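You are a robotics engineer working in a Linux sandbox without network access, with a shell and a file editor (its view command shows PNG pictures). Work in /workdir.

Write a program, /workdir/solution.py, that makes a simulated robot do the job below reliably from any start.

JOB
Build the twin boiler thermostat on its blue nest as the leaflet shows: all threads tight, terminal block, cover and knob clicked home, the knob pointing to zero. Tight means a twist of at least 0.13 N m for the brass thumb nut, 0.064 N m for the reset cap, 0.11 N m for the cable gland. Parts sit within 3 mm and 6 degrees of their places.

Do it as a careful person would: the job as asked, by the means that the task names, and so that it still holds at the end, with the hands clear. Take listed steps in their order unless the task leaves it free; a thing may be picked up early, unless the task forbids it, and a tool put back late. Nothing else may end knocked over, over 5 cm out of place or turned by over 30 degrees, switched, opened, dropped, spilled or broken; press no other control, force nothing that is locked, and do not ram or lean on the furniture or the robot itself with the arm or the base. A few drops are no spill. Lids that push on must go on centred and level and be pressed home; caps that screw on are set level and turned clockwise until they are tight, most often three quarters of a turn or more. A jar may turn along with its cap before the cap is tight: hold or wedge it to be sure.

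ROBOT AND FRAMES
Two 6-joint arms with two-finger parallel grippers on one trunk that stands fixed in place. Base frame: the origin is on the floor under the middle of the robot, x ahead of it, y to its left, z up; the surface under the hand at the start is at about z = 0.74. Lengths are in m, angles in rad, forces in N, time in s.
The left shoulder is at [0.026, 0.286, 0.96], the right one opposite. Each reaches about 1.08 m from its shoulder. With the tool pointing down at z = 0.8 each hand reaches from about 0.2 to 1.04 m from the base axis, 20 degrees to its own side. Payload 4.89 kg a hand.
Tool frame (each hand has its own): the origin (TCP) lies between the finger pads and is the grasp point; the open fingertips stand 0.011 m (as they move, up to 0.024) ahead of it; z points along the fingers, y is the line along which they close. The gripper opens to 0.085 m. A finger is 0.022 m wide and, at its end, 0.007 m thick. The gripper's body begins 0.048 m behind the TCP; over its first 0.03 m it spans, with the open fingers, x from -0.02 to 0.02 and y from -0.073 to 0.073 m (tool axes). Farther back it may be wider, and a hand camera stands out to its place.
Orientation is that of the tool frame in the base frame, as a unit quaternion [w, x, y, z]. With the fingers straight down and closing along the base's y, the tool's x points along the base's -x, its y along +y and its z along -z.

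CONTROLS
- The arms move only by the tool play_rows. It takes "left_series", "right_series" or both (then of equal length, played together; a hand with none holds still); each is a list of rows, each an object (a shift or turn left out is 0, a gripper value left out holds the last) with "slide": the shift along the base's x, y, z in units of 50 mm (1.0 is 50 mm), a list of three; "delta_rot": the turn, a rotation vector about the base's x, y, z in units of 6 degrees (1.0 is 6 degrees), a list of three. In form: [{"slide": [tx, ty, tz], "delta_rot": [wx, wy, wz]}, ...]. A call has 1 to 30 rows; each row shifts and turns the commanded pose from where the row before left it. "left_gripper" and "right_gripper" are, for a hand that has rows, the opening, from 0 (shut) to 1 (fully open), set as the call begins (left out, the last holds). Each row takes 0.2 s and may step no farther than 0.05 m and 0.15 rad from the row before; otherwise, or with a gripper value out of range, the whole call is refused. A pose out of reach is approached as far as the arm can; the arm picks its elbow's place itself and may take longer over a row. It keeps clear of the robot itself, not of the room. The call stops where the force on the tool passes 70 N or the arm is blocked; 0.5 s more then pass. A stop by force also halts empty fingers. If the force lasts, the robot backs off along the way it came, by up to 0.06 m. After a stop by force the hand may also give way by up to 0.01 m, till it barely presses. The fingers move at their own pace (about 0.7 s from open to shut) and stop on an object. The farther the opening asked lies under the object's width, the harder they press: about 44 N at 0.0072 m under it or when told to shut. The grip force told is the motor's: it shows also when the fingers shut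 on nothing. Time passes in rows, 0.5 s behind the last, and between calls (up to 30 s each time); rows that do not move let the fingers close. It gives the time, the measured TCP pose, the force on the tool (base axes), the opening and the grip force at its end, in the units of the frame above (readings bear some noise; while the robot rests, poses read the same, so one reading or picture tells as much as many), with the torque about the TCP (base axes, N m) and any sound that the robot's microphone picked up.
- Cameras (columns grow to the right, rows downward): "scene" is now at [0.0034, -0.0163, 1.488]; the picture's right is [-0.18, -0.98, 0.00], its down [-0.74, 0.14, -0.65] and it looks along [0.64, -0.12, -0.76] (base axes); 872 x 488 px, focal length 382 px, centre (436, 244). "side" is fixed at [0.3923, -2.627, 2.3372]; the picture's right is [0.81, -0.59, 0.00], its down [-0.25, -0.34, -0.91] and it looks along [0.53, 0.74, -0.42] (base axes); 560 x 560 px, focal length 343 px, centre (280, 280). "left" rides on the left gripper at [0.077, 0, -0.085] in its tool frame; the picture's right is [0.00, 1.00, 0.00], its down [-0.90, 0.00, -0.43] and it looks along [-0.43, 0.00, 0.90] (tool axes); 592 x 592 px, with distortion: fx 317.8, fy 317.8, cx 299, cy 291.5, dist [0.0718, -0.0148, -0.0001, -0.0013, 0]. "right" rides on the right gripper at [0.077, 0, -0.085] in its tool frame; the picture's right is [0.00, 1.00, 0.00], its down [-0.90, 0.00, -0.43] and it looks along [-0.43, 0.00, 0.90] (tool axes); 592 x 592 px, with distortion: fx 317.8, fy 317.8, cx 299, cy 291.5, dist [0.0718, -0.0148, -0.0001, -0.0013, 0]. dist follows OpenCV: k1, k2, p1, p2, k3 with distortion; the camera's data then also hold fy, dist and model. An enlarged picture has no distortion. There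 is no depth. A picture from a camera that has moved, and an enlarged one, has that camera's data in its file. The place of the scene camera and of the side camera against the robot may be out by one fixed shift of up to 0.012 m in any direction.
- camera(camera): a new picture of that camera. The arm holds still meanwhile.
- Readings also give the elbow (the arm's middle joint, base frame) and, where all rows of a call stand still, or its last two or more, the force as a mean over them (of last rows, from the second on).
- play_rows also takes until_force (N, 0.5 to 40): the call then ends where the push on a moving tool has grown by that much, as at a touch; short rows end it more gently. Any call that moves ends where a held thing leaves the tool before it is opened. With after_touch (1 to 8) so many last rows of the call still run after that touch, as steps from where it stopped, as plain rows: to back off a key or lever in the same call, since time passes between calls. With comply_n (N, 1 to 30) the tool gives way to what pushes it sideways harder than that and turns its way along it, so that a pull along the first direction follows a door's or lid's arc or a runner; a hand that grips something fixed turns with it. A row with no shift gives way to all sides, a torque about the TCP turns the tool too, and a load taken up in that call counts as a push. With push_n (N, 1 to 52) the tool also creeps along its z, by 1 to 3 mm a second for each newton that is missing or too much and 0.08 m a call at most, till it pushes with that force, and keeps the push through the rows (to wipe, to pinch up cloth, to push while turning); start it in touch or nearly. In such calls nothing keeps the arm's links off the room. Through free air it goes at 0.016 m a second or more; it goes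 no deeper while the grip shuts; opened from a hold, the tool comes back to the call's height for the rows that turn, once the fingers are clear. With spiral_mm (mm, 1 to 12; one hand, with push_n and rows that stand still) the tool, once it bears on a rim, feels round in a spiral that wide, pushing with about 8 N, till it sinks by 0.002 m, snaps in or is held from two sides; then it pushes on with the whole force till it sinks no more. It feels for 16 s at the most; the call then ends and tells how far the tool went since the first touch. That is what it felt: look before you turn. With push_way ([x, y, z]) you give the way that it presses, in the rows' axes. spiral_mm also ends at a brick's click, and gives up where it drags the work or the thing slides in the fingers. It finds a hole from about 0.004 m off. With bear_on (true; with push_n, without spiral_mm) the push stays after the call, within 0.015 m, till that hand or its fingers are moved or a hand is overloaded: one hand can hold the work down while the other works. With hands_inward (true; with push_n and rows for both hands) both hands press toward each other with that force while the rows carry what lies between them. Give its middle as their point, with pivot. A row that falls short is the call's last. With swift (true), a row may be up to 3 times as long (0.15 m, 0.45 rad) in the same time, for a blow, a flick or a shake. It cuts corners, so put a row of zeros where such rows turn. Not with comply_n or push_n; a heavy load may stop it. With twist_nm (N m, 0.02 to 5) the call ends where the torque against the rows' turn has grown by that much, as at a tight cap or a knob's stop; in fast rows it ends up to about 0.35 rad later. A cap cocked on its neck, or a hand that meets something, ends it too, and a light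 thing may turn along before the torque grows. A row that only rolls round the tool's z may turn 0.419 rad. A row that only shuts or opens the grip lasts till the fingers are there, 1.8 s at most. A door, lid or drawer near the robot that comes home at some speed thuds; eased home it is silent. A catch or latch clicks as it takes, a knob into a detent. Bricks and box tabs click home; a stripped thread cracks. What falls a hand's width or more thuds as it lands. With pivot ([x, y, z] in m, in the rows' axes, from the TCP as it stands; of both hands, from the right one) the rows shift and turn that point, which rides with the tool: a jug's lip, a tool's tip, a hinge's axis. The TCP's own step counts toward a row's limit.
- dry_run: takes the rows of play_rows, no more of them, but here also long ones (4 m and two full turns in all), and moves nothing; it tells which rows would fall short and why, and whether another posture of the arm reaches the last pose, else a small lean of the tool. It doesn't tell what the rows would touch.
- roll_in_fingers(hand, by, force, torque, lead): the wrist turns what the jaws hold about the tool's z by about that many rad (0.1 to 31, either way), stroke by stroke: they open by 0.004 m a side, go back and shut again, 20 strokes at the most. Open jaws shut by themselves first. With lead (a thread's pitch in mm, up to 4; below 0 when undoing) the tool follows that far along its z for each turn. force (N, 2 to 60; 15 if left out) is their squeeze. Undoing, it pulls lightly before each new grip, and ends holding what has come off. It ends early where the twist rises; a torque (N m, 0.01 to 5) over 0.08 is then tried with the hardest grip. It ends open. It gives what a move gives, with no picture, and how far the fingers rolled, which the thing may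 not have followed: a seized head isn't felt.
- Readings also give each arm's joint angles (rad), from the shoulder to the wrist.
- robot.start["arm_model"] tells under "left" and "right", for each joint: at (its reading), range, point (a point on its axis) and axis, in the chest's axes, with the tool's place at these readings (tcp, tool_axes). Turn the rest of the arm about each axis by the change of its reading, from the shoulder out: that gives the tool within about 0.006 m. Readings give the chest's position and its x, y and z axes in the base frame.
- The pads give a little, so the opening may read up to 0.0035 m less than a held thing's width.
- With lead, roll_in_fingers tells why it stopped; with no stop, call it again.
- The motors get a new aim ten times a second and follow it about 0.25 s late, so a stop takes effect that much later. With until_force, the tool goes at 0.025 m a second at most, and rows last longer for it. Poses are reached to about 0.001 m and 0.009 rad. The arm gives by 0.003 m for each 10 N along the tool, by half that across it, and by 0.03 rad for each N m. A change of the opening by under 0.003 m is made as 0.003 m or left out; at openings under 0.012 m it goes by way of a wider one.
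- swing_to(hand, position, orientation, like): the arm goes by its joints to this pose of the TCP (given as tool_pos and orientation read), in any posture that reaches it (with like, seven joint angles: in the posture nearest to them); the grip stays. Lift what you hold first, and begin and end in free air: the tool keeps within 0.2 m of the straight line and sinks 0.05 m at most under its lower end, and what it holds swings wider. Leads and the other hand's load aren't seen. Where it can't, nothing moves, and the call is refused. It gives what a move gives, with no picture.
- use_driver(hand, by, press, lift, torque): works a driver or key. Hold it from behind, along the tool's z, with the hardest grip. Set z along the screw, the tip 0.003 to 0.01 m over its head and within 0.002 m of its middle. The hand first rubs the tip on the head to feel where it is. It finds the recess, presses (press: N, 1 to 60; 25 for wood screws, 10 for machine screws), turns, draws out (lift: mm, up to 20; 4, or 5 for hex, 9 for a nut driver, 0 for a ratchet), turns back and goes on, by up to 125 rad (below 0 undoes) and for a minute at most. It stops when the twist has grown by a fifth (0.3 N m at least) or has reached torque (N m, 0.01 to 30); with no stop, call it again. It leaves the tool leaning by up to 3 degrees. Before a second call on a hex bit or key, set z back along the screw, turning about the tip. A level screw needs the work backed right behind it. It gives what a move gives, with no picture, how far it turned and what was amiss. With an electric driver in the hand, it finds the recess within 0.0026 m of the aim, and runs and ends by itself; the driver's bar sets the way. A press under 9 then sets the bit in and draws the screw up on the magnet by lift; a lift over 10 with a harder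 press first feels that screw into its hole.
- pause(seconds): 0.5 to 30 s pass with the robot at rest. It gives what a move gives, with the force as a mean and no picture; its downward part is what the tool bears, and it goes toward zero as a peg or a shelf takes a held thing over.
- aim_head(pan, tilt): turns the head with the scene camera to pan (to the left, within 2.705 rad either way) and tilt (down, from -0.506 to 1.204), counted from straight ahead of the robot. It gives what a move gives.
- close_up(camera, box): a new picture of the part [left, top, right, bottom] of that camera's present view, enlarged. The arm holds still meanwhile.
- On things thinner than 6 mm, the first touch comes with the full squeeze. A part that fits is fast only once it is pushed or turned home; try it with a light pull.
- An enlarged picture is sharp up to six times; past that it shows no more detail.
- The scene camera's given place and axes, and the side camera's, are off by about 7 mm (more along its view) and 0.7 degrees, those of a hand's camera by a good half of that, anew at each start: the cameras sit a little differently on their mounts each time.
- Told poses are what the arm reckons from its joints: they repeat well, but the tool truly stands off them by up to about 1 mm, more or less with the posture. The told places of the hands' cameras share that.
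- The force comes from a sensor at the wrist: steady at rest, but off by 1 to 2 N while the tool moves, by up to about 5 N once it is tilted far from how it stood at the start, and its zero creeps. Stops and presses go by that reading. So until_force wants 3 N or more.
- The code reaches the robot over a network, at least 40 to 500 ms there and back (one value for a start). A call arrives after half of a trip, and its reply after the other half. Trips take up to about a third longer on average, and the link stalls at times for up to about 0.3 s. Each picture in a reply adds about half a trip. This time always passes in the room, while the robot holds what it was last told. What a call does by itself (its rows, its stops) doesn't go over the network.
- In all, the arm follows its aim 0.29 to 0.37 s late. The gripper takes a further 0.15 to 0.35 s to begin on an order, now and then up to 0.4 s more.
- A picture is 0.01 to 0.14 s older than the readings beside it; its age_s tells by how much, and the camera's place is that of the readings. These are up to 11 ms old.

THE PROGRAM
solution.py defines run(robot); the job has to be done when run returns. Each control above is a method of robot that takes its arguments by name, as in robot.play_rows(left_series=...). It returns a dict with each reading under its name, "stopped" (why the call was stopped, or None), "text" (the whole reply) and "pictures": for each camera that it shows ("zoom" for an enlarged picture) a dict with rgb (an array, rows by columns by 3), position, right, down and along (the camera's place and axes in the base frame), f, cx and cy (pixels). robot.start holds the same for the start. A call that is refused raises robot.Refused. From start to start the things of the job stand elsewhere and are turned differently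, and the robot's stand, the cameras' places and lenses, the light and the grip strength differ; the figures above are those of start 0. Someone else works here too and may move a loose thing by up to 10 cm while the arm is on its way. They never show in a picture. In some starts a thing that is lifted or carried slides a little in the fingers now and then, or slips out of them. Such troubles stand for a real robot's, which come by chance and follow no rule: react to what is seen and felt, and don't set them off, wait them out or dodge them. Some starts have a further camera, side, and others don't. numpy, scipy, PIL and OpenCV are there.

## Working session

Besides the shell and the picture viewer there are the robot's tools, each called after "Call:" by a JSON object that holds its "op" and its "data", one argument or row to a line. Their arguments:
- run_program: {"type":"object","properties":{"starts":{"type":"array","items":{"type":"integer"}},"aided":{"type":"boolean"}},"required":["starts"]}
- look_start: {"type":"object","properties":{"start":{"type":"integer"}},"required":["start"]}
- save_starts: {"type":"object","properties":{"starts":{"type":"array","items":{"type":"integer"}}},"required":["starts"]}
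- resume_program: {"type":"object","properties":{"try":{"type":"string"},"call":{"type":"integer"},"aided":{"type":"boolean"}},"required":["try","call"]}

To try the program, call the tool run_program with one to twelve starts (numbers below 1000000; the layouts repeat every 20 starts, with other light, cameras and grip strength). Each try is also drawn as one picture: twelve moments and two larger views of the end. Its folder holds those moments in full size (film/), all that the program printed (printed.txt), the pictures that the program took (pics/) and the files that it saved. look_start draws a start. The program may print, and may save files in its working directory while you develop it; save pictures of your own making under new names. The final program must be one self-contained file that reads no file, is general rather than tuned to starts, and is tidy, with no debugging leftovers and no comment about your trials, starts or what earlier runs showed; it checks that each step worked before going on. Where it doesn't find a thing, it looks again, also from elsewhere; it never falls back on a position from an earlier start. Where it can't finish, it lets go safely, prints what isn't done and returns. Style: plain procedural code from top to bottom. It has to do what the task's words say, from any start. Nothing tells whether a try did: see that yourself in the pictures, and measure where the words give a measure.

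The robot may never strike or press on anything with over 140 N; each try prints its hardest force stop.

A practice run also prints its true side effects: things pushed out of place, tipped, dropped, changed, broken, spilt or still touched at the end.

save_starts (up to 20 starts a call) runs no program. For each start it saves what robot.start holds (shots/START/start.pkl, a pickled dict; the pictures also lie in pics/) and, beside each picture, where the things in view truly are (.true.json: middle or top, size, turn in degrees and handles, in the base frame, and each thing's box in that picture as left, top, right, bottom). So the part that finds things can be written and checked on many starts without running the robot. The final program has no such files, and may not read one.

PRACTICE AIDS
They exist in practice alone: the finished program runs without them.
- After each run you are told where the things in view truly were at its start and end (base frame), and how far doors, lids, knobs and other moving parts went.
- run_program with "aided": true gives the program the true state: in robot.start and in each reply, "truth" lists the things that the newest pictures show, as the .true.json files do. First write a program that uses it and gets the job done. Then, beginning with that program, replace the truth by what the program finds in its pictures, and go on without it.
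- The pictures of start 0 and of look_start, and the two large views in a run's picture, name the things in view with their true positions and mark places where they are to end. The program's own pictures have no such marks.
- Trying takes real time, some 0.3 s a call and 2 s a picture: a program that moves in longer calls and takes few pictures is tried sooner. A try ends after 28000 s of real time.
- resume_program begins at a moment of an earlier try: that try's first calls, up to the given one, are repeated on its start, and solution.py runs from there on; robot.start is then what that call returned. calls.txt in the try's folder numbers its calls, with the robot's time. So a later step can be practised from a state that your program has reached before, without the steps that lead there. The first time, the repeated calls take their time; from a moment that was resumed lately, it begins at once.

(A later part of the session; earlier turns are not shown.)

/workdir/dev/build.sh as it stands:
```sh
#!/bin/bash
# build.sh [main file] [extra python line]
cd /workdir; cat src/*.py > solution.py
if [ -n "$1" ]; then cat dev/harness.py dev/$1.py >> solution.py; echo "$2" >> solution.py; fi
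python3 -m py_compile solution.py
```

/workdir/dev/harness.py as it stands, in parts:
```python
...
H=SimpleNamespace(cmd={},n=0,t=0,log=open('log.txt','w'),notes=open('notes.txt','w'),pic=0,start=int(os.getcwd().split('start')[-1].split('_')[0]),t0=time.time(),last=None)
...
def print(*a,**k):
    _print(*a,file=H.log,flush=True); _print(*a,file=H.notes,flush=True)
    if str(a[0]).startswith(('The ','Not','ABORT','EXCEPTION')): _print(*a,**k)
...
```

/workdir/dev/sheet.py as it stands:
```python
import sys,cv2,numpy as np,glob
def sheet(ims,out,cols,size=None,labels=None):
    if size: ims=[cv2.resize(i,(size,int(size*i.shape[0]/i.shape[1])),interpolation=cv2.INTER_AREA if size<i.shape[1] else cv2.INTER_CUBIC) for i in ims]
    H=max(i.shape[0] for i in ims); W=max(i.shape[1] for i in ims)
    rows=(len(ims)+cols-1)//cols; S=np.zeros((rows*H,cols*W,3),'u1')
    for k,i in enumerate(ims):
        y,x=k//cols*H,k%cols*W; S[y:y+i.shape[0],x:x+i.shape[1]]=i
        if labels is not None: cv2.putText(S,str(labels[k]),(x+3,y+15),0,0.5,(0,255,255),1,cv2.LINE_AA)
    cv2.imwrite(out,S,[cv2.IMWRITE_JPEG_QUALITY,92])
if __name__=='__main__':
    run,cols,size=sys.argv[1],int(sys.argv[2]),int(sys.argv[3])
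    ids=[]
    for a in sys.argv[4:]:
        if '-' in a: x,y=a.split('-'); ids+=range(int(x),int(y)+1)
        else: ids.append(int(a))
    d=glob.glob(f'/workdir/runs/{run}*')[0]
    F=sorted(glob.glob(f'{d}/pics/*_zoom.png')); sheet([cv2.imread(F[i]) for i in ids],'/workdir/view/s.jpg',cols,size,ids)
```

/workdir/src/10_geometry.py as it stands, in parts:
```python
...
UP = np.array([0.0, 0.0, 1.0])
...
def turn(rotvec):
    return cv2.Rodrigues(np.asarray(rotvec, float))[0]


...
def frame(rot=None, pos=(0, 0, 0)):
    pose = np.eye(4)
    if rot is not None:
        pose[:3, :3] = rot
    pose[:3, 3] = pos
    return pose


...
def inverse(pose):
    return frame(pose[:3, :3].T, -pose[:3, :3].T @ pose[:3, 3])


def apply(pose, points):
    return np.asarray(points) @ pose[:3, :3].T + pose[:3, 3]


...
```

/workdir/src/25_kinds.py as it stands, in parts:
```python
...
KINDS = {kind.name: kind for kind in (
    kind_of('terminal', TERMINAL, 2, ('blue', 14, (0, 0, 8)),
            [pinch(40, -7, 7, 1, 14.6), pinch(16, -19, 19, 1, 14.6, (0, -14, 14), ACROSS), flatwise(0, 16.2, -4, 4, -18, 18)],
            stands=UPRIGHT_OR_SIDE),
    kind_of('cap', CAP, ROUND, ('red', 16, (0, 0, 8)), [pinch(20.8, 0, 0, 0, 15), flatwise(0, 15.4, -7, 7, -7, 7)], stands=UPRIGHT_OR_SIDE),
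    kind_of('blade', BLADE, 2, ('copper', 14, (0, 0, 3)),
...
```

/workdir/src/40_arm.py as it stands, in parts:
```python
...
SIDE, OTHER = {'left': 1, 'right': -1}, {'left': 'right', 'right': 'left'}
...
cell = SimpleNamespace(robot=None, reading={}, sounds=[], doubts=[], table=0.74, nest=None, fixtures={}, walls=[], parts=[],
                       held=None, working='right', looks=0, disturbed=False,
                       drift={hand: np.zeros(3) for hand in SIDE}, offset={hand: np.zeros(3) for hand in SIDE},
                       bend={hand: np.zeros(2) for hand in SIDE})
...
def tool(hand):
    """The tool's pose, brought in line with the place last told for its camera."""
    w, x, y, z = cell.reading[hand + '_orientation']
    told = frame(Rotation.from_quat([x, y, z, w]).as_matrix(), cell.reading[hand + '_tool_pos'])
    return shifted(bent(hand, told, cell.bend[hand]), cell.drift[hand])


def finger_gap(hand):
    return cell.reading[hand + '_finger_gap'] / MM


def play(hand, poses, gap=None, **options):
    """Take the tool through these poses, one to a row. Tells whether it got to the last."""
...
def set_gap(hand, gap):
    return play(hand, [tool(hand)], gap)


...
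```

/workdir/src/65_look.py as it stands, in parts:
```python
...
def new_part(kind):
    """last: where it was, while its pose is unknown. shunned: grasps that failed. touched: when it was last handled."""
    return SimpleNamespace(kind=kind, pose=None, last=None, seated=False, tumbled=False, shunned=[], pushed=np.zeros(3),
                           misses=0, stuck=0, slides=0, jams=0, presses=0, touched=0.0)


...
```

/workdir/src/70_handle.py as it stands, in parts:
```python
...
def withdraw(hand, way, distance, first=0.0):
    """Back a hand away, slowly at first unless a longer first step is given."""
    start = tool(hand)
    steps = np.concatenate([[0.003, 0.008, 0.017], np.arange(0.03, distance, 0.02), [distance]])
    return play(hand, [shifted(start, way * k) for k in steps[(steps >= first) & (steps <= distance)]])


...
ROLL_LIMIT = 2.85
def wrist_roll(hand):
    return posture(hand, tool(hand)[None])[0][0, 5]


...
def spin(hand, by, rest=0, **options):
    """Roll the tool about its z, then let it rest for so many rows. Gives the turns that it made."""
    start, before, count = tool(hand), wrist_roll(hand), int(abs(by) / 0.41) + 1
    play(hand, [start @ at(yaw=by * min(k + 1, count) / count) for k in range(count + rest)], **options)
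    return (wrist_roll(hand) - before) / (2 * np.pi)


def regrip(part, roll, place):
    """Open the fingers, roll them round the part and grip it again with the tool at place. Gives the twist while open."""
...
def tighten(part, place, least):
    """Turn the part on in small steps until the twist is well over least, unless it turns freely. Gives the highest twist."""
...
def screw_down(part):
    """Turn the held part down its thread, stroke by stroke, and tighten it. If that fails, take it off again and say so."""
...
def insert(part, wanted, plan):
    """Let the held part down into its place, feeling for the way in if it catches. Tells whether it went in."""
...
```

```bash
cd /workdir; awk 'NR>=690 && NR<=770 {printf "%s %s %s (%.1f) | ", $1,$2,substr($4,1,5),$2-p} {p=$2}' runs/032_start121/calls.txt; echo; sed -n 1,200p dev/harness.py | cut -c1-220
```

```text
690 1202.4 close (0.0) | 691 1203.4 play_ (1.0) | 692 1205.5 play_ (2.1) | 693 1205.6 close (0.1) | 694 1207.2 play_ (1.6) | 695 1208.5 play_ (1.3) | 696 1208.5 close (0.0) | 697 1210.7 play_ (2.2) | 698 1213.0 play_ (2.3) | 699 1213.2 close (0.2) | 700 1213.5 close (0.3) | 701 1215.0 play_ (1.5) | 702 1216.5 play_ (1.5) | 703 1216.6 close (0.1) | 704 1216.9 close (0.3) | 705 1218.8 play_ (1.9) | 706 1220.5 play_ (1.7) | 707 1237.8 play_ (17.3) | 708 1239.9 play_ (2.1) | 709 1242.0 play_ (2.1) | 710 1245.6 play_ (3.6) | 711 1247.5 play_ (1.9) | 712 1251.8 play_ (4.3) | 713 1253.1 play_ (1.3) | 714 1256.6 play_ (3.5) | 715 1258.5 play_ (1.9) | 716 1262.0 play_ (3.5) | 717 1263.3 play_ (1.3) | 718 1266.8 play_ (3.5) | 719 1268.1 play_ (1.3) | 720 1272.0 play_ (3.9) | 721 1273.3 play_ (1.3) | 722 1275.0 play_ (1.7) | 723 1277.0 play_ (2.0) | 724 1278.3 play_ (1.3) | 725 1279.6 play_ (1.3) | 726 1280.9 play_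 (1.3) | 727 1282.2 play_ (1.3) | 728 1283.5 play_ (1.3) | 729 1284.8 play_ (1.3) | 730 1286.1 play_ (1.3) | 731 1287.4 play_ (1.3) | 732 1288.7 play_ (1.3) | 733 1290.0 play_ (1.3) | 734 1291.2 play_ (1.2) | 735 1292.5 play_ (1.3) | 736 1293.8 play_ (1.3) | 737 1295.1 play_ (1.3) | 738 1296.4 play_ (1.3) | 739 1297.7 play_ (1.3) | 740 1299.0 play_ (1.3) | 741 1300.3 play_ (1.3) | 742 1301.6 play_ (1.3) | 743 1302.9 play_ (1.3) | 744 1304.1 play_ (1.2) | 745 1305.4 play_ (1.3) | 746 1306.8 play_ (1.4) | 747 1308.1 play_ (1.3) | 748 1309.4 play_ (1.3) | 749 1310.7 play_ (1.3) | 750 1311.9 play_ (1.2) | 751 1313.4 play_ (1.5) | 752 1315.4 play_ (2.0) | 753 1316.9 play_ (1.5) | 754 1318.2 play_ (1.3) | 755 1319.5 play_ (1.3) | 756 1320.7 play_ (1.2) | 757 1322.0 play_ (1.3) | 758 1323.3 play_ (1.3) | 759 1324.6 play_ (1.3) | 760 1325.9 play_ (1.3) | 761 1327.2 play_ (1.3) | 762 1328.5 play_ (1.3) | 763 1330.6 play_ (2.1) | 764 1330.6 close (0.0) | 765 1335.0 play_ (4.4) | 766 1335.0 close (0.0) | 767 1336.0 play_ (1.0) | 768 1338.2 play_ (2.2) | 769 1338.3 close (0.1) | 770 1339.9 play_ (1.6) | 

# ================================================================ DEV HARNESS
import os, sys, pickle, time, glob
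sys.path.insert(0,'/workdir/dev')
np.set_printoptions(precision=2,suppress=True,linewidth=170)
_src=open('/workdir/dev/env.py').read(); exec(_src[_src.index('def overlay'):_src.index('def rectify')])
H=SimpleNamespace(cmd={},n=0,t=0,log=open('log.txt','w'),notes=open('notes.txt','w'),pic=0,start=int(os.getcwd().split('start')[-1].split('_')[0]),t0=time.time(),last=None)
os.makedirs('ov',exist_ok=True); os.makedirs('vw',exist_ok=True)
_print=print
def print(*a,**k):
    _print(*a,file=H.log,flush=True); _print(*a,file=H.notes,flush=True)
    if str(a[0]).startswith(('The ','Not','ABORT','EXCEPTION')): _print(*a,**k)
def log(*a): _print(*a,file=H.log,flush=True)
_order=order
def order(name,**a):
    hh=a.get('hand') or a.get('camera') or ('left' if 'left_series' in a else 'right')
    raw=lambda:frame(Rotation.from_quat(np.roll(cell.reading[hh+'_orientation'],-1)).as_matrix(),cell.reading[hh+'_tool_pos'])
    if hh in SIDE and hh not in H.cmd: H.cmd[hh]=raw()
    r=_order(name,**a); err=''
    if hh in SIDE:
        for row in a.get(hh+'_series',[]): H.cmd[hh]=frame(turn(np.radians(6*np.array(row.get('delta_rot',[0,0,0.]))))@H.cmd[hh][:3,:3],H.cmd[hh][:3,3]+.05*np.array(row.get('slide',[0,0,0.])))
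        err=f"e{(raw()-H.cmd[hh])[:3,3]*1000}{np.degrees(rotvec(raw()[:3,:3]@H.cmd[hh][:3,:3].T))}"
        if r['stopped'] or 'push_n' in a or name=='roll_in_fingers' or np.linalg.norm((raw()-H.cmd[hh])[:3,3])>.005: H.cmd[hh]=raw(); err+='!'
        if name=='close_up': log('      pic',err)
    H.n+=1; H.t=r.get('t',H.t); H.last=r
    if name!='close_up':
        h=a.get('hand') or ('left' if 'left_series' in a else 'right')
        rest={k:(len(v) if k.endswith('series') else round(v,3) if isinstance(v,float) else v) for k,v in a.items()}
        extra={k:v for k,v in r.items() if not k.startswith(('left','right','chest','head','pictures','text','truth')) and k!='t' and v}
        p=apply(inverse(cell.nest),tool(h)[:3,3])*1000 if cell.nest is not None else 0
        log(f"    #{H.n} {H.t:.1f} {name} {rest} -> {p} F{np.array(r[h+'_ft_force']).round(1)} Tz{r[h+'_wrist_torque'][2]:.3f} gap{finger_gap(h):.1f} g{r[h+'_gripper_force']:.0f} {err}",{k:str(v)[:90] for k,v in extra.it
        if name!='play_rows' or 'push_n' in a or 'twist_nm' in a or 'ound' in r['text'] or ('!' in err and not r['stopped']): log('       |',' / '.join(l for l in r['text'].split('\n') if not l.startswith(('left_','right
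    return r
MODELS={id(k.model):n for n,k in KINDS.items()}; MODELS.update({id(m):n for n,(m,_) in FIXTURES.items()})
def delta(new,old,model):
    d=(apply(new,model.middle)-apply(old,model.middle))*1000; return f"d{d} r{np.degrees(rotvec(new[:3,:3]@old[:3,:3].T))}"
def snap(tag,view,items,others=()):
    im=overlay(view,items,None,420,others,k=1,rad=9); cv2.putText(im,f'{H.n} {tag}',(3,14),0,.5,(0,255,255),1,cv2.LINE_AA)
    H.pic+=1; cv2.imwrite(f'ov/{H.n:04d}_{H.pic:04d}_{tag.split()[0]}.jpg',im,[cv2.IMWRITE_JPEG_QUALITY,85])
def dump(tag,**kw):
    def enc(x):
        if isinstance(x,SimpleNamespace) and hasattr(x,'rgb'):
            return dict(view=1,png=cv2.imencode('.jpg',x.rgb[...,::-1],[cv2.IMWRITE_JPEG_QUALITY,97,cv2.IMWRITE_JPEG_SAMPLING_FACTOR,cv2.IMWRITE_JPEG_SAMPLING_FACTOR_444])[1],f=x.f,centre=x.centre,told=x.told,camera=x.ca
        if isinstance(x,SimpleNamespace) and hasattr(x,'slabs'): return ('model',MODELS.get(id(x),'leaflet' if x is LEAFLET else 'panel' if x is BACK_PANEL else 'room' if x is LEAFLET_ROOM else 'gripper'))
        if isinstance(x,(list,tuple)): return [enc(y) for y in x]
        return x
    pickle.dump(dict({k:enc(v) for k,v in kw.items()},mount=dict(MOUNT_ERROR),cream=dict(CREAM),nest=cell.nest),open(f'vw/{H.n:04d}_{H.pic:04d}_{tag}.pkl','wb'))
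def where(kind,pose):
    q=inverse(cell.nest)@pose; return f"{(apply(q,kind.model.middle)*1000).round(0)} up{q[2,:3].round(2)}"
def stamp(): return f"[{H.n} t{H.t:.0f} r{time.time()-H.t0:.0f}]"
def wrap():
    def deco(g):
        name=g.__name__[2:]; f=globals()[name]
        def w(*a,**k): return g(f,*a,**k)
        globals()[name]=w
    return deco
def caller(k=3): return sys._getframe(k).f_code.co_name
def parts_state(): return [{**{k:v for k,v in vars(p).items() if k!='trace'},'kind':p.kind.name} for p in cell.parts]
H.quiet=False
@wrap()
def w_refit(f,kind,pose,views,reach,spread,others=()):
    new,s=f(kind,pose,views,reach,spread,others); ride=views[-1].told is CAMERA_MOUNT
    log(f"      fit {kind.name}{' in hand' if ride else ''} v{len(views)} {delta(new,pose,kind.model)} s{s:.2f}"+(f" at {apply(new,kind.model.middle)*1000}" if ride else ''))
    if not H.quiet:
        snap(f"{kind.name}{' hand' if ride else ''} {s:.2f}",views[-1],[(kind.model,new)],others); dump(kind.name,views=views,pose=pose,new=new,others=others,ride=ride)
    return new,s
@wrap()
def w_fit_group(f,things,pivot,views,reach,spread,others=()):
    m,s=f(things,pivot,views,reach,spread,others)
    if caller()!='fit_pose':
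        log(f"      group v{len(views)} d{(apply(m,pivot[:3,3])-pivot[:3,3])*1000} r{np.degrees(rotvec(m[:3,:3]))} s{s:.2f}")
        snap(f'group {s:.2f}',views[-1],[(a,m@b) for a,b in things]); dump('group',views=views,things=things,pivot=pivot,motion=m)
    elif caller(4)=='look_in_hand': H.scores.append(s)
    return m,s
@wrap()
def w_picture_in_hand(f,part):
    H.view=f(part); return H.view
@wrap()
def w_look_in_hand(f,part):
    H.scores=[]; old,trace=part.in_hand,part.trace; H.view=None; s=f(part); pads=at(z=fingertip(part.width)-3); sh=(part.in_hand@inverse(old)@pads-pads)[:3,3]/MM
    msg=f"      in hand {part.kind.name} {s} scores {np.array(H.scores)} pads{sh} r{np.degrees(rotvec(part.in_hand[:3,:3]@old[:3,:3].T))} n{len(trace.points)}{'' if trace is not part.kind.model else ' MODEL'} gap{finger_
    (print if not s or old is not part.in_hand else log)(msg)
    if H.view is not None: snap(f'trace {part.kind.name} {s}',H.view,[(trace,part.in_hand)]); dump('trace',views=[H.view],kind=part.kind.name,old=old,new=part.in_hand,width=part.width)
    return s
@wrap()
def w_plan_push(f,part,things):
    m=f(part,things); print(' ',stamp(),'PUSH',part.kind.name,where(part.kind,part.pose),m and (m.hand,m.start[:3,2].round(2),(cell.nest[:3,:3].T@m.shift*1000).round())); return m
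@wrap()
def w_travel(f,hand,goal,gap=None):
    n=H.n; r=f(hand,goal,gap)
    if not r: print('      travel failed',hand,caller(3),H.n-n,'calls',H.last and H.n>n and (H.last['stopped'] or H.last['text'][:160].replace('\n',' ')))
    return r
@wrap()
def w_plan_move(f,part,goals,things):
    t=time.time(); m=f(part,goals,things)
    tl=lambda T:f"{np.degrees(np.arccos(min(1,-T[2,2]))):.0f}"
    if m is None: print(' ',stamp(),'NO PLAN',part.kind.name,where(part.kind,part.pose),f'{time.time()-t:.0f}s'); dump('noplan',parts=parts_state(),leaflet=cell.walls[0][1],index=[p is part for p in cell.parts].index(Tru
    else: print(f"  {stamp()} {part.kind.name} {where(part.kind,part.pose)} {m.hand} w{m.width:.0f} z{apply(inverse(part.pose)@m.take,[0,0,fingertip(m.width)*MM])[2]*1000:.1f} {tl(m.take)}>{tl(m.wanted@inverse(part.pose)
    return m
@wrap()
def w_take(f,part,plan):
    r=f(part,plan)
    if not r: print('   ',stamp(),'TAKE FAILED',part.kind.name,'lost' if part.pose is None else 'held' if cell.held else 'replan')
    return r
@wrap()
def w_put(f,part,plan):
    r=f(part,plan)
    if not r: print('   ',stamp(),'PUT FAILED',part.kind.name,'lost' if part.pose is None else 'held' if cell.held else 'down')
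    return r
@wrap()
def w_height_over(f,part,wanted):
    h=f(part,wanted); H.heights.append(round(h,2)); return h
@wrap()
def w_insert(f,part,wanted,plan):
    H.heights=[]; n=H.n; r=f(part,wanted,plan); off=(tool(part.hand)@part.in_hand-wanted)[:2,3]*1000
    (log if r and H.n-n<2 and not plan.target.seat else print)(f"      insert {part.kind.name} {r} h{list(dict.fromkeys(map(float,H.heights)))} off{off} calls{H.n-n}"); return r
@wrap()
def w_tighten(f,part,place,least):
    n=H.n; r=f(part,place,least); print(f"      tighten {part.kind.name} {r:.3f} calls{H.n-n}"); return r
@wrap()
def w_spin(f,hand,by,rest=0,**k):
    r=f(hand,by,rest,**k)
    if 'twist_nm' in k: H.turned=getattr(H,'turned',0)+r
    return r
@wrap()
def w_screw_down(f,part):
    H.turned=0; r=f(part); print(f"      screw {part.kind.name} {r} turned {H.turned:.2f}"); return r
@wrap()
def w_stayed(f,part,wanted,exactly):
    r=f(part,wanted,exactly); (log if r else print)(f"      stayed {part.kind.name} {r}",delta(part.pose,wanted,part.kind.model) if r else '',[s for s in cell.sounds if s]); return r
@wrap()
def w_search(f,kind,views,low,high,known,anyhow=False):
    t=time.time(); r=f(kind,views,low,high,known,anyhow)
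    (log if r and not H.surveyed and r.edges>.5 else print)(f"      search {kind.name}{' anyhow' if anyhow else ''} {time.time()-t:.0f}s",f"e{r.edges:.2f} c{r.colours:.2f} {where(kind,r.pose)}" if r else None)
    if r:
        m=kind.model; v=max(views_of(m,r.pose,views),key=lambda v:len(sampled_skin(v,m,r.pose,known)[0])/len(m.skin)+share_in_view(v,m,r.pose))
        H.pic+=1; cv2.imwrite(f'ov/{H.n:04d}_{H.pic:04d}_search.jpg',overlay(v,[(m,r.pose)],1.3,420,known,rad=9),[cv2.IMWRITE_JPEG_QUALITY,85])
    return r
H.surveyed=False
@wrap()
def w_take_stock(f,views,low,high,wanted=None):
    dump('stock',views=views,low=low,high=high,parts=parts_state(),leaflet=cell.walls[0][1],wanted=wanted and wanted.kind.name,offset=dict(cell.offset))
    before=[p.pose for p in cell.parts]; H.quiet=True; f(views,low,high,wanted); H.quiet=False
    for p,b in zip(cell.parts,before):
        if b is not None and (p.pose is None or apart(p.kind,p.pose,b)>2*MM): print('      stock:',p.kind.name,'was',where(p.kind,b),'now',p.pose is not None and where(p.kind,p.pose))
@wrap()
def w_look_for(f,part):
    print('   ',stamp(),'LOOK FOR',part.kind.name,part.last is not None and where(part.kind,part.last),'tumbled'*part.tumbled); f(part)
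    print('   ',stamp(),'->',part.pose is not None and where(part.kind,part.pose))
@wrap()
def w_set_aside(f,part):
    print('   ',stamp(),'SET ASIDE',part.kind.name,f'gap{finger_gap(part.hand):.1f}'); f(part)
@wrap()
def w_press_on(f,part,place):
    print('   ',stamp(),'PRESS ON',part.kind.name); f(part,place)
@wrap()
def w_calibrate(f,hand,views):
    r=f(hand,views); print('calibrate',hand,len(views),f'{r[2]:.2f}',np.degrees(r[1]),MOUNT_ERROR[hand][:3,3]*1000,np.degrees(rotvec(MOUNT_ERROR[hand][:3,:3]))); return r
@wrap()
def w_next_move(f,parts,seat):
    checkpoint()
    if H.t>H.limit or os.path.exists('/workdir/STOP'): raise SystemExit('time guard')
    return f(parts,seat)
H.limit=2600; H.disturbed=False
def checkpoint():
    st={k:v for k,v in vars(cell).items() if k not in('robot','parts','walls','fixtures','reading')}
    st['parts']=parts_state(); st['leaflet']=cell.walls[0][1]
    os.makedirs('/workdir/keep/ck',exist_ok=True); pickle.dump((st,dict(MOUNT_ERROR),dict(CREAM),H.n),open(f'/workdir/keep/ck/{H.start}_{H.t:.2f}.pkl','wb'))
    log(f'CHECKPOINT call {H.n} t {H.t:.2f}')
def restore(robot):
    H.t=robot.start['t']
    if H.t==0: return False
    f=min(glob.glob(f'/workdir/keep/ck/{H.start}_*.pkl'),key=lambda f:abs(float(f.split('_')[-1][:-4])-H.t)); print('restore',f,H.t)
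    st,m,c,H.n=pickle.load(open(f,'rb')); MOUNT_ERROR.update(m); CREAM.update(c); lf=st.pop('leaflet'); parts=st.pop('parts'); vars(cell).update(st); set_nest(cell.nest)
    cell.walls=[(LEAFLET,lf),(BACK_PANEL,cell.nest)]; cell.parts=[SimpleNamespace(**{**vars(new_part(None)),**p,'kind':KINDS[p['kind']]}) for p in parts]
    return True
def rss():
    import resource; return resource.getrusage(resource.RUSAGE_SELF).ru_maxrss//1024
@wrap()
def w_survey_bench(f):
    r=restore(cell.robot) or f(); cell.disturbed|=H.disturbed; H.surveyed=True
    print(stamp(),'surveyed',r,'missing',[p.kind.name for p in cell.parts if p.pose is None],'rss',rss(),'nest',cell.nest[:3,3],np.degrees(rotvec(cell.nest[:3,:3]))[2].round(1)); return r
@wrap()
def w_follow_leaflet(f):
    for _ in range(3):
        try: return f()
        except Exception:
            import traceback; print('EXCEPTION',traceback.format_exc())
            if cell.held is not None: set_aside(cell.held)
@wrap()
def w_shifted_on_nest(f,whole,seat,views,others):
    t=time.time(); r=f(whole,seat,views,others); dump('check',views=views,parts=parts_state(),leaflet=cell.walls[0][1])
    for v in views: snap('check',v,[(whole.kind.model,whole.pose)],others)
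    print('   ',stamp(),'CHECK moved',r[0],f'in place {r[1]:.2f}',delta(whole.pose,seat,whole.kind.model),len(views),'views',f'{time.time()-t:.0f}s'); return r
@wrap()
def w_check_build(f):
    before=[p.seated for p in cell.parts]; f()
    for p,b in zip(cell.parts,before):
        if b and not p.seated: print('    CAME OFF',p.kind.name,where(p.kind,p.last))
@wrap()
```

```bash
cd /workdir; grep -n "THREADS =" -A3 src/*.py | head; sed -n '/^def order/,/^def posture/p' src/40_arm.py | head -120; grep -n "^def play" -A32 src/40_arm.py | head -80
```

```text
src/25_kinds.py:108:THREADS = {'nut': (6, 0.8, 0.13), 'gland': (3, 1.2, 0.11), 'cap': (3, 1.0, 0.064)}
src/25_kinds.py-109-CLICKS = {'terminal': 2.6, 'cover': 0.6, 'knob': 2.8}
def order(name, **arguments):
    """One call to the robot; its readings and sounds are kept."""
    reply = getattr(cell.robot, name)(**arguments)
    cell.reading.update(reply)
    cell.sounds.append(str(reply.get('heard', '')))
    return reply


def tool(hand):
    """The tool's pose, brought in line with the place last told for its camera."""
    w, x, y, z = cell.reading[hand + '_orientation']
    told = frame(Rotation.from_quat([x, y, z, w]).as_matrix(), cell.reading[hand + '_tool_pos'])
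    return shifted(bent(hand, told, cell.bend[hand]), cell.drift[hand])


def finger_gap(hand):
    return cell.reading[hand + '_finger_gap'] / MM


def play(hand, poses, gap=None, **options):
    """Take the tool through these poses, one to a row. Tells whether it got to the last."""
    poses = [tool(hand)] + list(poses)
    rows = [{'slide': ((b[:3, 3] - a[:3, 3]) / 0.05).tolist(),
             'delta_rot': (np.degrees(rotvec(b[:3, :3] @ a[:3, :3].T)) / 6).tolist()} for a, b in zip(poses, poses[1:])]
    if gap is not None:
        options[hand + '_gripper'] = float(np.clip(gap / FULL_GAP, 0, 1))
    for first in range(0, len(rows), 30):
        stopped = order('play_rows', **{hand + '_series': rows[first:first + 30]}, **options)['stopped']
        error = inverse(poses[min(first + 30, len(rows))]) @ tool(hand)
        if stopped or np.linalg.norm(error[:3, 3]) > 5 * MM or np.linalg.norm(rotvec(error[:3, :3])) > 0.06:
            return False
    return True


def line(start, goal, step=0.045):
    shift, swing = goal[:3, 3] - start[:3, 3], rotvec(goal[:3, :3] @ start[:3, :3].T)
    count = int(max(np.linalg.norm(shift) / step, np.linalg.norm(swing) / 0.14)) + 1
    return [frame(turn(swing * k) @ start[:3, :3], start[:3, 3] + shift * k) for k in np.arange(1, count + 1) / count]


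def move(hand, goal, step=0.045, gap=None, **options):
    return play(hand, line(tool(hand), goal, step), gap, **options)


def set_gap(hand, gap):
    return play(hand, [tool(hand)], gap)


# ---------------------------------------------------------------- travelling over the bench

GRID, GRID_CORNER, GRID_SIZE = 0.005, np.array([-0.2, -1.4]), np.array([400, 560])
LOWEST_FLIGHT, FLIGHT_MARGIN = 0.075, 0.02


def obstacles(*ignored):
    """Everything known to stand on the bench, as (model, pose) pairs."""
    loose = [(part.kind.model, part.pose) for part in cell.parts
             if part.pose is not None and part is not cell.held and not any(part is other for other in ignored)]
    return list(cell.fixtures.values()) + cell.walls + loose


@lru_cache(maxsize=None)
def room_shape(reach, height):
    return shape(12, box(-reach, reach, -reach, reach, 0, height, 'bench'))


def flight_maps():
    """Height maps of what the hand has to stay above: the obstacles, and wherever a large part that is lost may have got to."""
    things = obstacles()
    for part in cell.parts:
        model = part.kind.model
        if part.pose is None and part.last is not None and model.radius > 0.05:
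            height = min(apply(part.last, model.corners)[:, 2].max() - cell.table, 2 * model.radius)
            things.append((room_shape(100 + round(model.radius / MM), round(height / MM)),
                           frame(pos=(*apply(part.last, model.middle)[:2], cell.table))))
    return skylines(things, FLIGHT_MARGIN)


def grid_index(points):
    index = np.clip(((points[..., :2] - GRID_CORNER) / GRID).astype(int), 0, GRID_SIZE - 1)
    return index[..., 0], index[..., 1]


def widened(heights, width):
    size = 2 * round(width / GRID) + 1
    return cv2.dilate(heights, cv2.getStructuringElement(cv2.MORPH_ELLIPSE, (size, size)))


def skylines(things, margin):
    """Height maps of these things: one widened by the margin for the hand, one rounded off as well for the arm's balls."""
    heights, radius = np.full(GRID_SIZE, cell.table, np.float32), margin + ARM_RADIUS
    for model, pose in things:
        points = apply(pose, model.cloud)
        np.maximum.at(heights, grid_index(points), points[:, 2])
    rounded = [widened(heights, wide * radius) - low * radius for wide, low in ((0.6, 0), (0.8, 0.2), (0.92, 0.4), (1, 0.6))]
    return widened(heights, margin), np.max(rounded, axis=0)


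def hand_points(hand, gap):
    """Points over the gripper and what it holds, in the tool's frame."""
    points = gripper_shape(round(gap)).cloud
    if cell.held is not None and cell.held.hand == hand:
        cloud = cell.held.kind.model.cloud
        points = np.concatenate([points, apply(cell.held.in_hand, cloud[::len(cloud) // 300 + 1])])
    return points


def lift_needed(hand, poses, points, maps):
    """How far each pose has to rise to clear the height maps."""
    balls = posture(hand, poses)[2]
    world = points @ poses[:, :3, :3].transpose(0, 2, 1) + poses[:, None, :3, 3]
    for_hand = np.maximum(maps[0][grid_index(world)] + FLIGHT_MARGIN, cell.table + LOWEST_FLIGHT) - world[..., 2]
    for_arm = maps[1][grid_index(balls)] + FLIGHT_MARGIN + ARM_RADIUS - balls[..., 2]
    return np.maximum(np.maximum(for_hand.max(axis=1), for_arm.max(axis=1)), 0)


def clear_pose(hand, pose, way, gap, least=0.03, maps=None):
    """The nearest pose along way at which the hand is above everything, or None if the arm doesn't get there."""
    poses = np.array([shifted(pose, way * k) for k in np.arange(least, 0.3, 0.005)])
    good = np.flatnonzero((lift_needed(hand, poses, hand_points(hand, gap), maps or flight_maps()) == 0) & posture(hand, poses)[1])
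111:def play(hand, poses, gap=None, **options):
112-    """Take the tool through these poses, one to a row. Tells whether it got to the last."""
113-    poses = [tool(hand)] + list(poses)
114-    rows = [{'slide': ((b[:3, 3] - a[:3, 3]) / 0.05).tolist(),
115-             'delta_rot': (np.degrees(rotvec(b[:3, :3] @ a[:3, :3].T)) / 6).tolist()} for a, b in zip(poses, poses[1:])]
116-    if gap is not None:
117-        options[hand + '_gripper'] = float(np.clip(gap / FULL_GAP, 0, 1))
118-    for first in range(0, len(rows), 30):
119-        stopped = order('play_rows', **{hand + '_series': rows[first:first + 30]}, **options)['stopped']
120-        error = inverse(poses[min(first + 30, len(rows))]) @ tool(hand)
121-        if stopped or np.linalg.norm(error[:3, 3]) > 5 * MM or np.linalg.norm(rotvec(error[:3, :3])) > 0.06:
122-            return False
123-    return True
124-
125-
126-def line(start, goal, step=0.045):
127-    shift, swing = goal[:3, 3] - start[:3, 3], rotvec(goal[:3, :3] @ start[:3, :3].T)
128-    count = int(max(np.linalg.norm(shift) / step, np.linalg.norm(swing) / 0.14)) + 1
129-    return [frame(turn(swing * k) @ start[:3, :3], start[:3, 3] + shift * k) for k in np.arange(1, count + 1) / count]
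130-
131-
132-def move(hand, goal, step=0.045, gap=None, **options):
133-    return play(hand, line(tool(hand), goal, step), gap, **options)
134-
135-
136-def set_gap(hand, gap):
137-    return play(hand, [tool(hand)], gap)
138-
139-
140-# ---------------------------------------------------------------- travelling over the bench
141-
142-GRID, GRID_CORNER, GRID_SIZE = 0.005, np.array([-0.2, -1.4]), np.array([400, 560])
143-LOWEST_FLIGHT, FLIGHT_MARGIN = 0.075, 0.02
```

```bash
cd /workdir; ls runs/032_start121/pics | grep png | tail -22 | tr '\n' ' '; python3 - <<'E'
import sys,glob,cv2
sys.path.insert(0,'/workdir/dev')
from sheet import sheet
F=sorted(glob.glob('/workdir/runs/032_start121/pics/*_zoom.png'),key=lambda p:int(p.split('/')[-1].split('_')[0]))[-26:-14]
sheet([cv2.imread(f) for f in F],'/workdir/view/s.jpg',4,420,[f.split('/')[-1][:3] for f in F])
E
echo; grep -h -A3 "insert cap" runs/0{16,23,24,26,28,29}_*/{notes,printed}.txt 2>/dev/null | grep -e "insert cap" -e "tighten cap" -e "screw cap" | tr -s ' ' | tr '\n' ' ' | sed 's/insert cap/\n/g; s/tighten cap/T/g; s/screw cap/S/g' | head -70
```

```text
748_zoom.png 751_zoom.png 752_zoom.png 755_zoom.png 756_zoom.png 817_zoom.png 820_zoom.png 823_zoom.png 826_zoom.png 829_zoom.png 830_zoom.png 833_zoom.png 834_zoom.png 839_zoom.png 841_zoom.png 844_zoom.png 847_zoom.png 850_zoom.png 851_zoom.png 854_zoom.png 855_zoom.png 861_zoom.png 
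 
 True h[3.54] off[ 0.51 -0.03] calls1  T 0.021 calls12  T 0.113 calls8  S True turned 3.36  
 True h[3.05] off[ 0.21 -0.32] calls1  T 0.110 calls5  S True turned 2.99  
 True h[2.58] off[ 0.23 -0.42] calls1  T 0.112 calls8  S True turned 3.00  
 True h[2.8] off[ 0.49 -0.6 ] calls1  T 0.110 calls8  S True turned 3.01  
 True h[2.86] off[0.22 0.42] calls1  T 0.020 calls12  T 0.129 calls6  S True turned 3.36  
 True h[2.89] off[ 0.32 -0.21] calls1  T 0.111 calls5  S True turned 2.99  
 True h[2.81] off[ 0.75 -0.89] calls1  T 0.109 calls6  S True turned 2.99  
 True h[2.7] off[ 0.24 -0.37] calls1  T 0.120 calls7  S True turned 3.00  
 True h[2.99] off[0.19 0.17] calls1  T 0.131 calls8  S True turned 3.00  
 True h[3.25] off[0.12 0. ] calls1  T 0.130 calls4  S True turned 2.98  
 True h[2.57] off[ 0.24 -0.6 ] calls1  T 0.120 calls6  S True turned 3.00  
 True h[3.1] off[ 0.08 -0.58] calls1  T 0.109 calls5  S True turned 2.96  
 True h[3.04] off[ 0.52 -0.38] calls1  T 0.031 calls12  T 0.120 calls4  S True turned 3.35  
 True h[2.53] off[ 0.4 -0.25] calls1  T 0.111 calls8  S True turned 3.00  
 True h[3.18] off[0.42 0.35] calls1  T 0.120 calls8  S True turned 2.99  
 True h[2.41] off[ 0.2 -0.67] calls1  T 0.111 calls5  S True turned 2.99  
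 True h[2.64] off[ 0.28 -0.4 ] calls1  T 0.130 calls4  S True turned 2.97  
 True h[3.02] off[ 0.36 -0.03] calls1  T 0.111 calls6  S True turned 2.96  
 True h[3.45] off[ 0.48 -0.35] calls1  T 0.109 calls6  S True turned 3.01  
 True h[2.37] off[ 0.27 -0.02] calls1  T 0.240 calls8  S True turned 2.99  
 True h[2.97] off[ 0.06 -0.03] calls1  T 0.110 calls10  S True turned 3.01  
 True h[2.58] off[ 0.29 -0.07] calls1  T 0.030 calls12  T 0.360 calls9  S True turned 3.37  
 True h[2.86] off[ 0.26 -0.36] calls1  T 0.110 calls8  S True turned 3.00  
 True h[2.87] off[ 0.47 -0.02] calls1  T 0.022 calls12  T 0.110 calls7  S True turned 3.36  
 True h[2.94] off[0.28 0.16] calls1  T 0.120 calls4  S True turned 2.98  
 True h[4.26] off[ 0.24 -0.55] calls1  T 0.020 calls12  T 0.112 calls6  S True turned 3.33  
 True h[2.6] off[ 0.39 -0.36] calls1  T 0.130 calls9  S True turned 3.00  
 True h[3.13] off[0.19 0.03] calls1  T 0.121 calls6  S True turned 2.99  
 True h[2.38] off[-0.18 -0.03] calls1  T 0.110 calls8  S True turned 2.99  
 True h[3.38] off[0.64 0.16] calls1  T 0.131 calls4  S True turned 2.98  
 True h[2.43] off[ 0.29 -0.03] calls1  T 0.111 calls4  S True turned 2.96  
 True h[2.88] off[ 0.51 -0.19] calls1  T 0.110 calls9  S True turned 3.00  
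 True h[3.04] off[ 0.12 -0.65] calls1  T 0.121 calls5  S True turned 2.99  
 True h[2.6] off[0. 0.04] calls1  T 0.121 calls10  S True turned 3.00  
 True h[2.5] off[ 0.06 -0.34] calls1  T 0.120 calls9  S True turned 3.00  
 True h[3.79] off[ 0.91 -0.43] calls1  T 0.028 calls12  T 0.129 calls5  S True turned 3.33  
 True h[3.04] off[ 0.88 -0.48] calls1  T 0.340 calls7  S True turned 2.97  
 True h[3.09] off[ 0.74 -0.6 ] calls1  T 0.130 calls4  S True turned 2.98 
```

View /workdir/view/s.jpg

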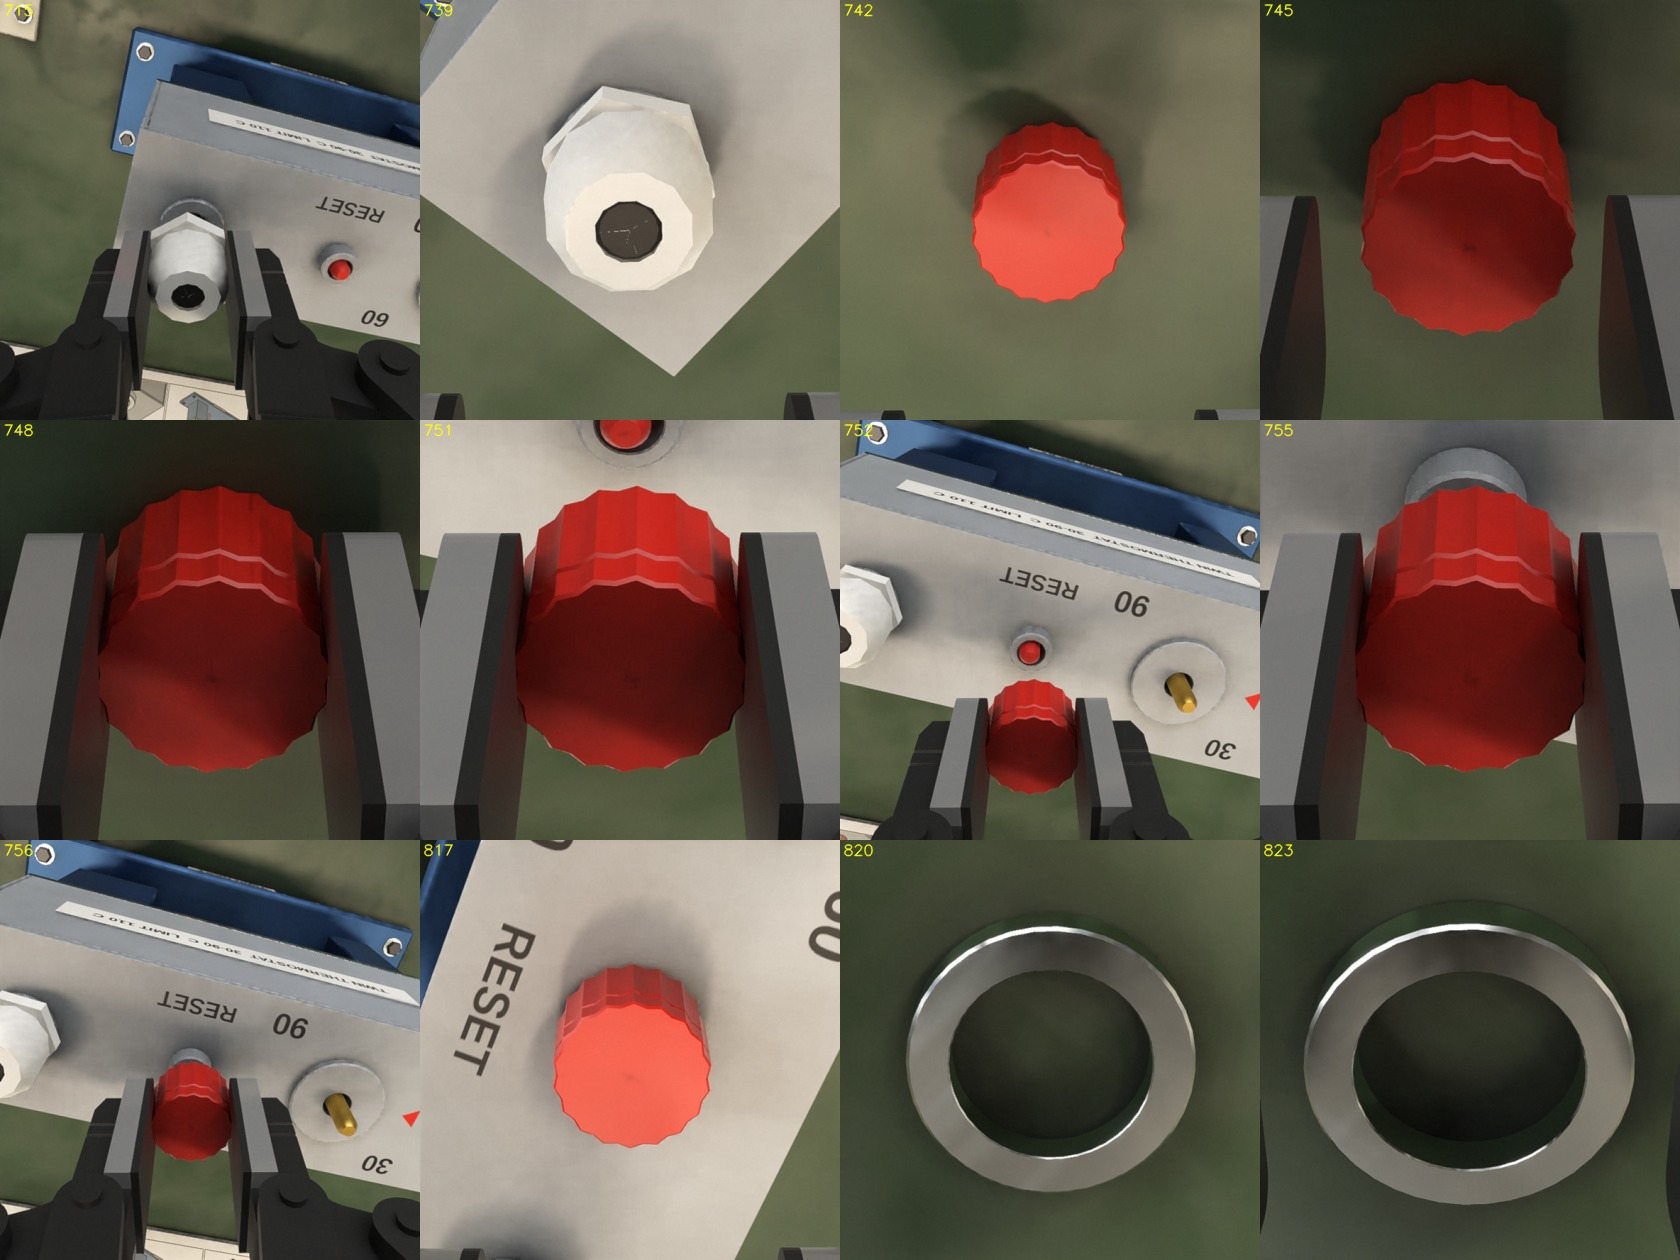

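```bash
cd /workdir; sed -n '200,260p' dev/harness.py | cut -c1-200; grep -n "^cell = " -A8 src/*.py; grep -n "def new_part" -A8 src/*.py; grep -n "def picture_of" -A28 src/40_arm.py; grep -n "def bent" -A14 src/40_arm.py; cat runs/032_start121/pics/756_zoom.json | head -c 600
```

```text
@wrap()
def w_run(f,robot):
    try: f(robot)
    except SystemExit as e: print('ABORT',e)
    print(stamp(),'end rss',rss())
# ---- practice drops
import random
H.chaos={}; H.doom=None; H.rng=random.Random(H.start); H.only=None
_take2=take
def take(part,plan):
    p=H.chaos.get(H.start,0); H.doom=None
    if isinstance(p,dict): p=p.get(part.kind.name,0)
    if H.rng.random()<p*0.4**getattr(part,'doomed',0): H.doom=H.rng.randrange(3,34)
    return _take2(part,plan)
@wrap()
def w_play(f,hand,poses,gap=None,**options):
    p=cell.held
    if p is not None and H.doom is not None and not options and gap is None and sys._getframe(2).f_code.co_name in('withdraw','travel'):
        poses=list(poses); H.doom-=len(poses)
        if H.doom<0:
            k=len(poses)+H.doom; H.doom=None; p.doomed=getattr(p,'doomed',0)+1
            if k>0 and not f(hand,poses[:k]): return False
            print('   ',stamp(),'PRACTICE DROP',p.kind.name,where(p.kind,tool(hand)@p.in_hand))
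            f(hand,[tool(hand)],p.width+7); f(hand,[tool(hand)],0); return False
    return f(hand,poses,gap,**options)
src/40_arm.py:12:cell = SimpleNamespace(robot=None, reading={}, sounds=[], doubts=[], table=0.74, nest=None, fixtures={}, walls=[], parts=[],
src/40_arm.py-13-                       held=None, working='right', looks=0, disturbed=False,
src/40_arm.py-14-                       drift={hand: np.zeros(3) for hand in SIDE}, offset={hand: np.zeros(3) for hand in SIDE},
src/40_arm.py-15-                       bend={hand: np.zeros(2) for hand in SIDE})
src/40_arm.py-16-
src/40_arm.py-17-
src/40_arm.py-18-def arm_base(hand):
src/40_arm.py-19-    return np.array([0.06, 0.42 * SIDE[hand], 0.96])
src/40_arm.py-20-
src/65_look.py:10:def new_part(kind):
src/65_look.py-11-    """last: where it was, while its pose is unknown. shunned: grasps that failed. touched: when it was last handled."""
src/65_look.py-12-    return SimpleNamespace(kind=kind, pose=None, last=None, seated=False, tumbled=False, shunned=[], pushed=np.zeros(3),
src/65_look.py-13-                           misses=0, stuck=0, slides=0, jams=0, presses=0, touched=0.0)
src/65_look.py-14-
src/65_look.py-15-
src/65_look.py-16-def loose_parts():
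src/65_look.py-17-    return [part for part in cell.parts if part.pose is not None and not part.seated]
src/65_look.py-18-
320:def picture_of(hand, points, margin):
321-    """An enlarged picture that holds these points and a margin around them."""
322-    local = apply(inverse(tool(hand) @ CAMERA_MOUNT @ MOUNT_ERROR[hand]), points)
323-    depth = np.maximum(local[:, 2:], 0.02)
324-    slopes = np.clip(local[:, :2] / depth, -1, 1)
325-    uv = (299, 291.5) + 317.8 * slopes * (1 + 0.065 * np.sum(slopes ** 2, axis=1, keepdims=True))
326-    low, high = (uv - 317.8 * margin / depth).min(axis=0), (uv + 317.8 * margin / depth).max(axis=0)
327-    return hand_picture(hand, *(low + high) / 2, (high - low).max() / 2)
328-
329-
330-def viewpoint(target, distance, heading, slant):
331-    """The tool pose whose camera sees target from that distance, looking along heading, slant away from straight down."""
332-    sight = turn([0, 0, heading]) @ [np.sin(slant), 0, -np.cos(slant)]
333-    right = turn([0, 0, heading]) @ [0, -1, 0]
334-    axes = np.column_stack([right, np.cross(sight, right), sight]) @ turn([-0.26, 0, 0])
335-    return frame(axes, target - distance * sight) @ inverse(CAMERA_MOUNT)
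336-
337-
338-def good_viewpoint(hand, target, distance, heading, slant):
339-    """The first of some viewpoints near the one asked for that the arm gets to without touching anything."""
340-    changes = [(1, 0, 0, 0), (1, 0, -0.17, 0), (1.15, 0, -0.17, 0), (1, 0.45, -0.1, 0), (1, -0.45, -0.1, 0), (0.88, 0, -0.17, 0),
341-               (1, 0, -0.17, 0.08), (1, 0.45, -0.1, 0.08), (1, -0.45, -0.1, 0.08), (1.3, 0, -0.3, 0)]
342-    home = unit((arm_base(hand) - target) * [1, 1, 0])
343-    poses = np.array([viewpoint(target + nearer * home, distance * scale, heading + swing, slant + tip)
344-                      for scale, swing, tip, nearer in changes])
345-    clear = lift_needed(hand, poses, hand_points(hand, FULL_GAP), flight_maps()) == 0
346-    good = np.flatnonzero(posture(hand, poses)[1] & clear)
347-    return poses[good[0]] if len(good) else None
58:def bent(hand, pose, errors):
59-    """Where the tool truly is at this told pose, if the two joints that lean and pitch it are off by these angles."""
60-    across, wrist = turn(UP * posture(hand, pose[None])[0][0, 0])[:, 1], apply(pose, -TOOL_LENGTH * UP)
61-    swing = turn(errors[0] * unit(np.cross(pose[:3, 2], across)) + errors[1] * across)
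62-    return frame(swing @ pose[:3, :3], wrist + swing @ (pose[:3, 3] - wrist))
63-
64-
65-def fingertip(gap):
66-    """How far the fingertips stand ahead of the tool's origin at this opening (mm)."""
67-    return np.sqrt(57.15 ** 2 - (gap / 2 - 6) ** 2) - 32.95
68-
69-
70-def gripper_boxes(gap, closed=None):
71-    """Boxes (x0, x1, y0, y1, z0, z1 in mm) over one half of the gripper, as it closes from gap to closed."""
72-    closed = gap if closed is None else closed
{"position": [0.5457, -0.0797, 1.0158], "right": [-0.253, 0.9675, -0.0013], "down": [0.872, 0.2286, 0.4328], "along": [0.419, 0.1083, -0.9015], "f": 661.0, "cx": 276.8, "cy": 264.3, "age_s": 0.036}
```

```bash
cd /workdir; cat > dev/caplab.py <<'E'
def run(robot):
    cell.robot,cell.reading=robot,dict(robot.start); cell.nest=frame(turn([0,0,-np.pi/2]),(0.62,-0.05,0.74))
    hand=min(SIDE,key=lambda h:abs(finger_gap(h)-20.8)); part=new_part(KINDS['cap']); part.hand,part.width=hand,21.0
    print(hand,finger_gap(hand),apply(inverse(cell.nest),tool(hand)[:3,3])*1000,cell.reading[hand+'_ft_force'],robot.start.get('stopped'))
    play(hand,[tool(hand)]*3,push_n=10,spiral_mm=4,push_way=[0,0,-1])
    r=screw_down(part)
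    if H.more:
        place=tool(hand)[:3,3]
        for _ in range(3):
            regrip(part,-ROLL_LIMIT,place); t=spin(hand,ROLL_LIMIT-wrist_roll(hand),twist_nm=0.09); print('more',t,cell.reading['stopped'])
            if cell.reading['stopped']: tighten(part,place,0.064); break
    set_gap(hand,27); withdraw(hand,UP,0.07); print('The lab',r,cell.doubts)
E
dev/build.sh caplab 'H.more=1'
```

```text
(no output)
```

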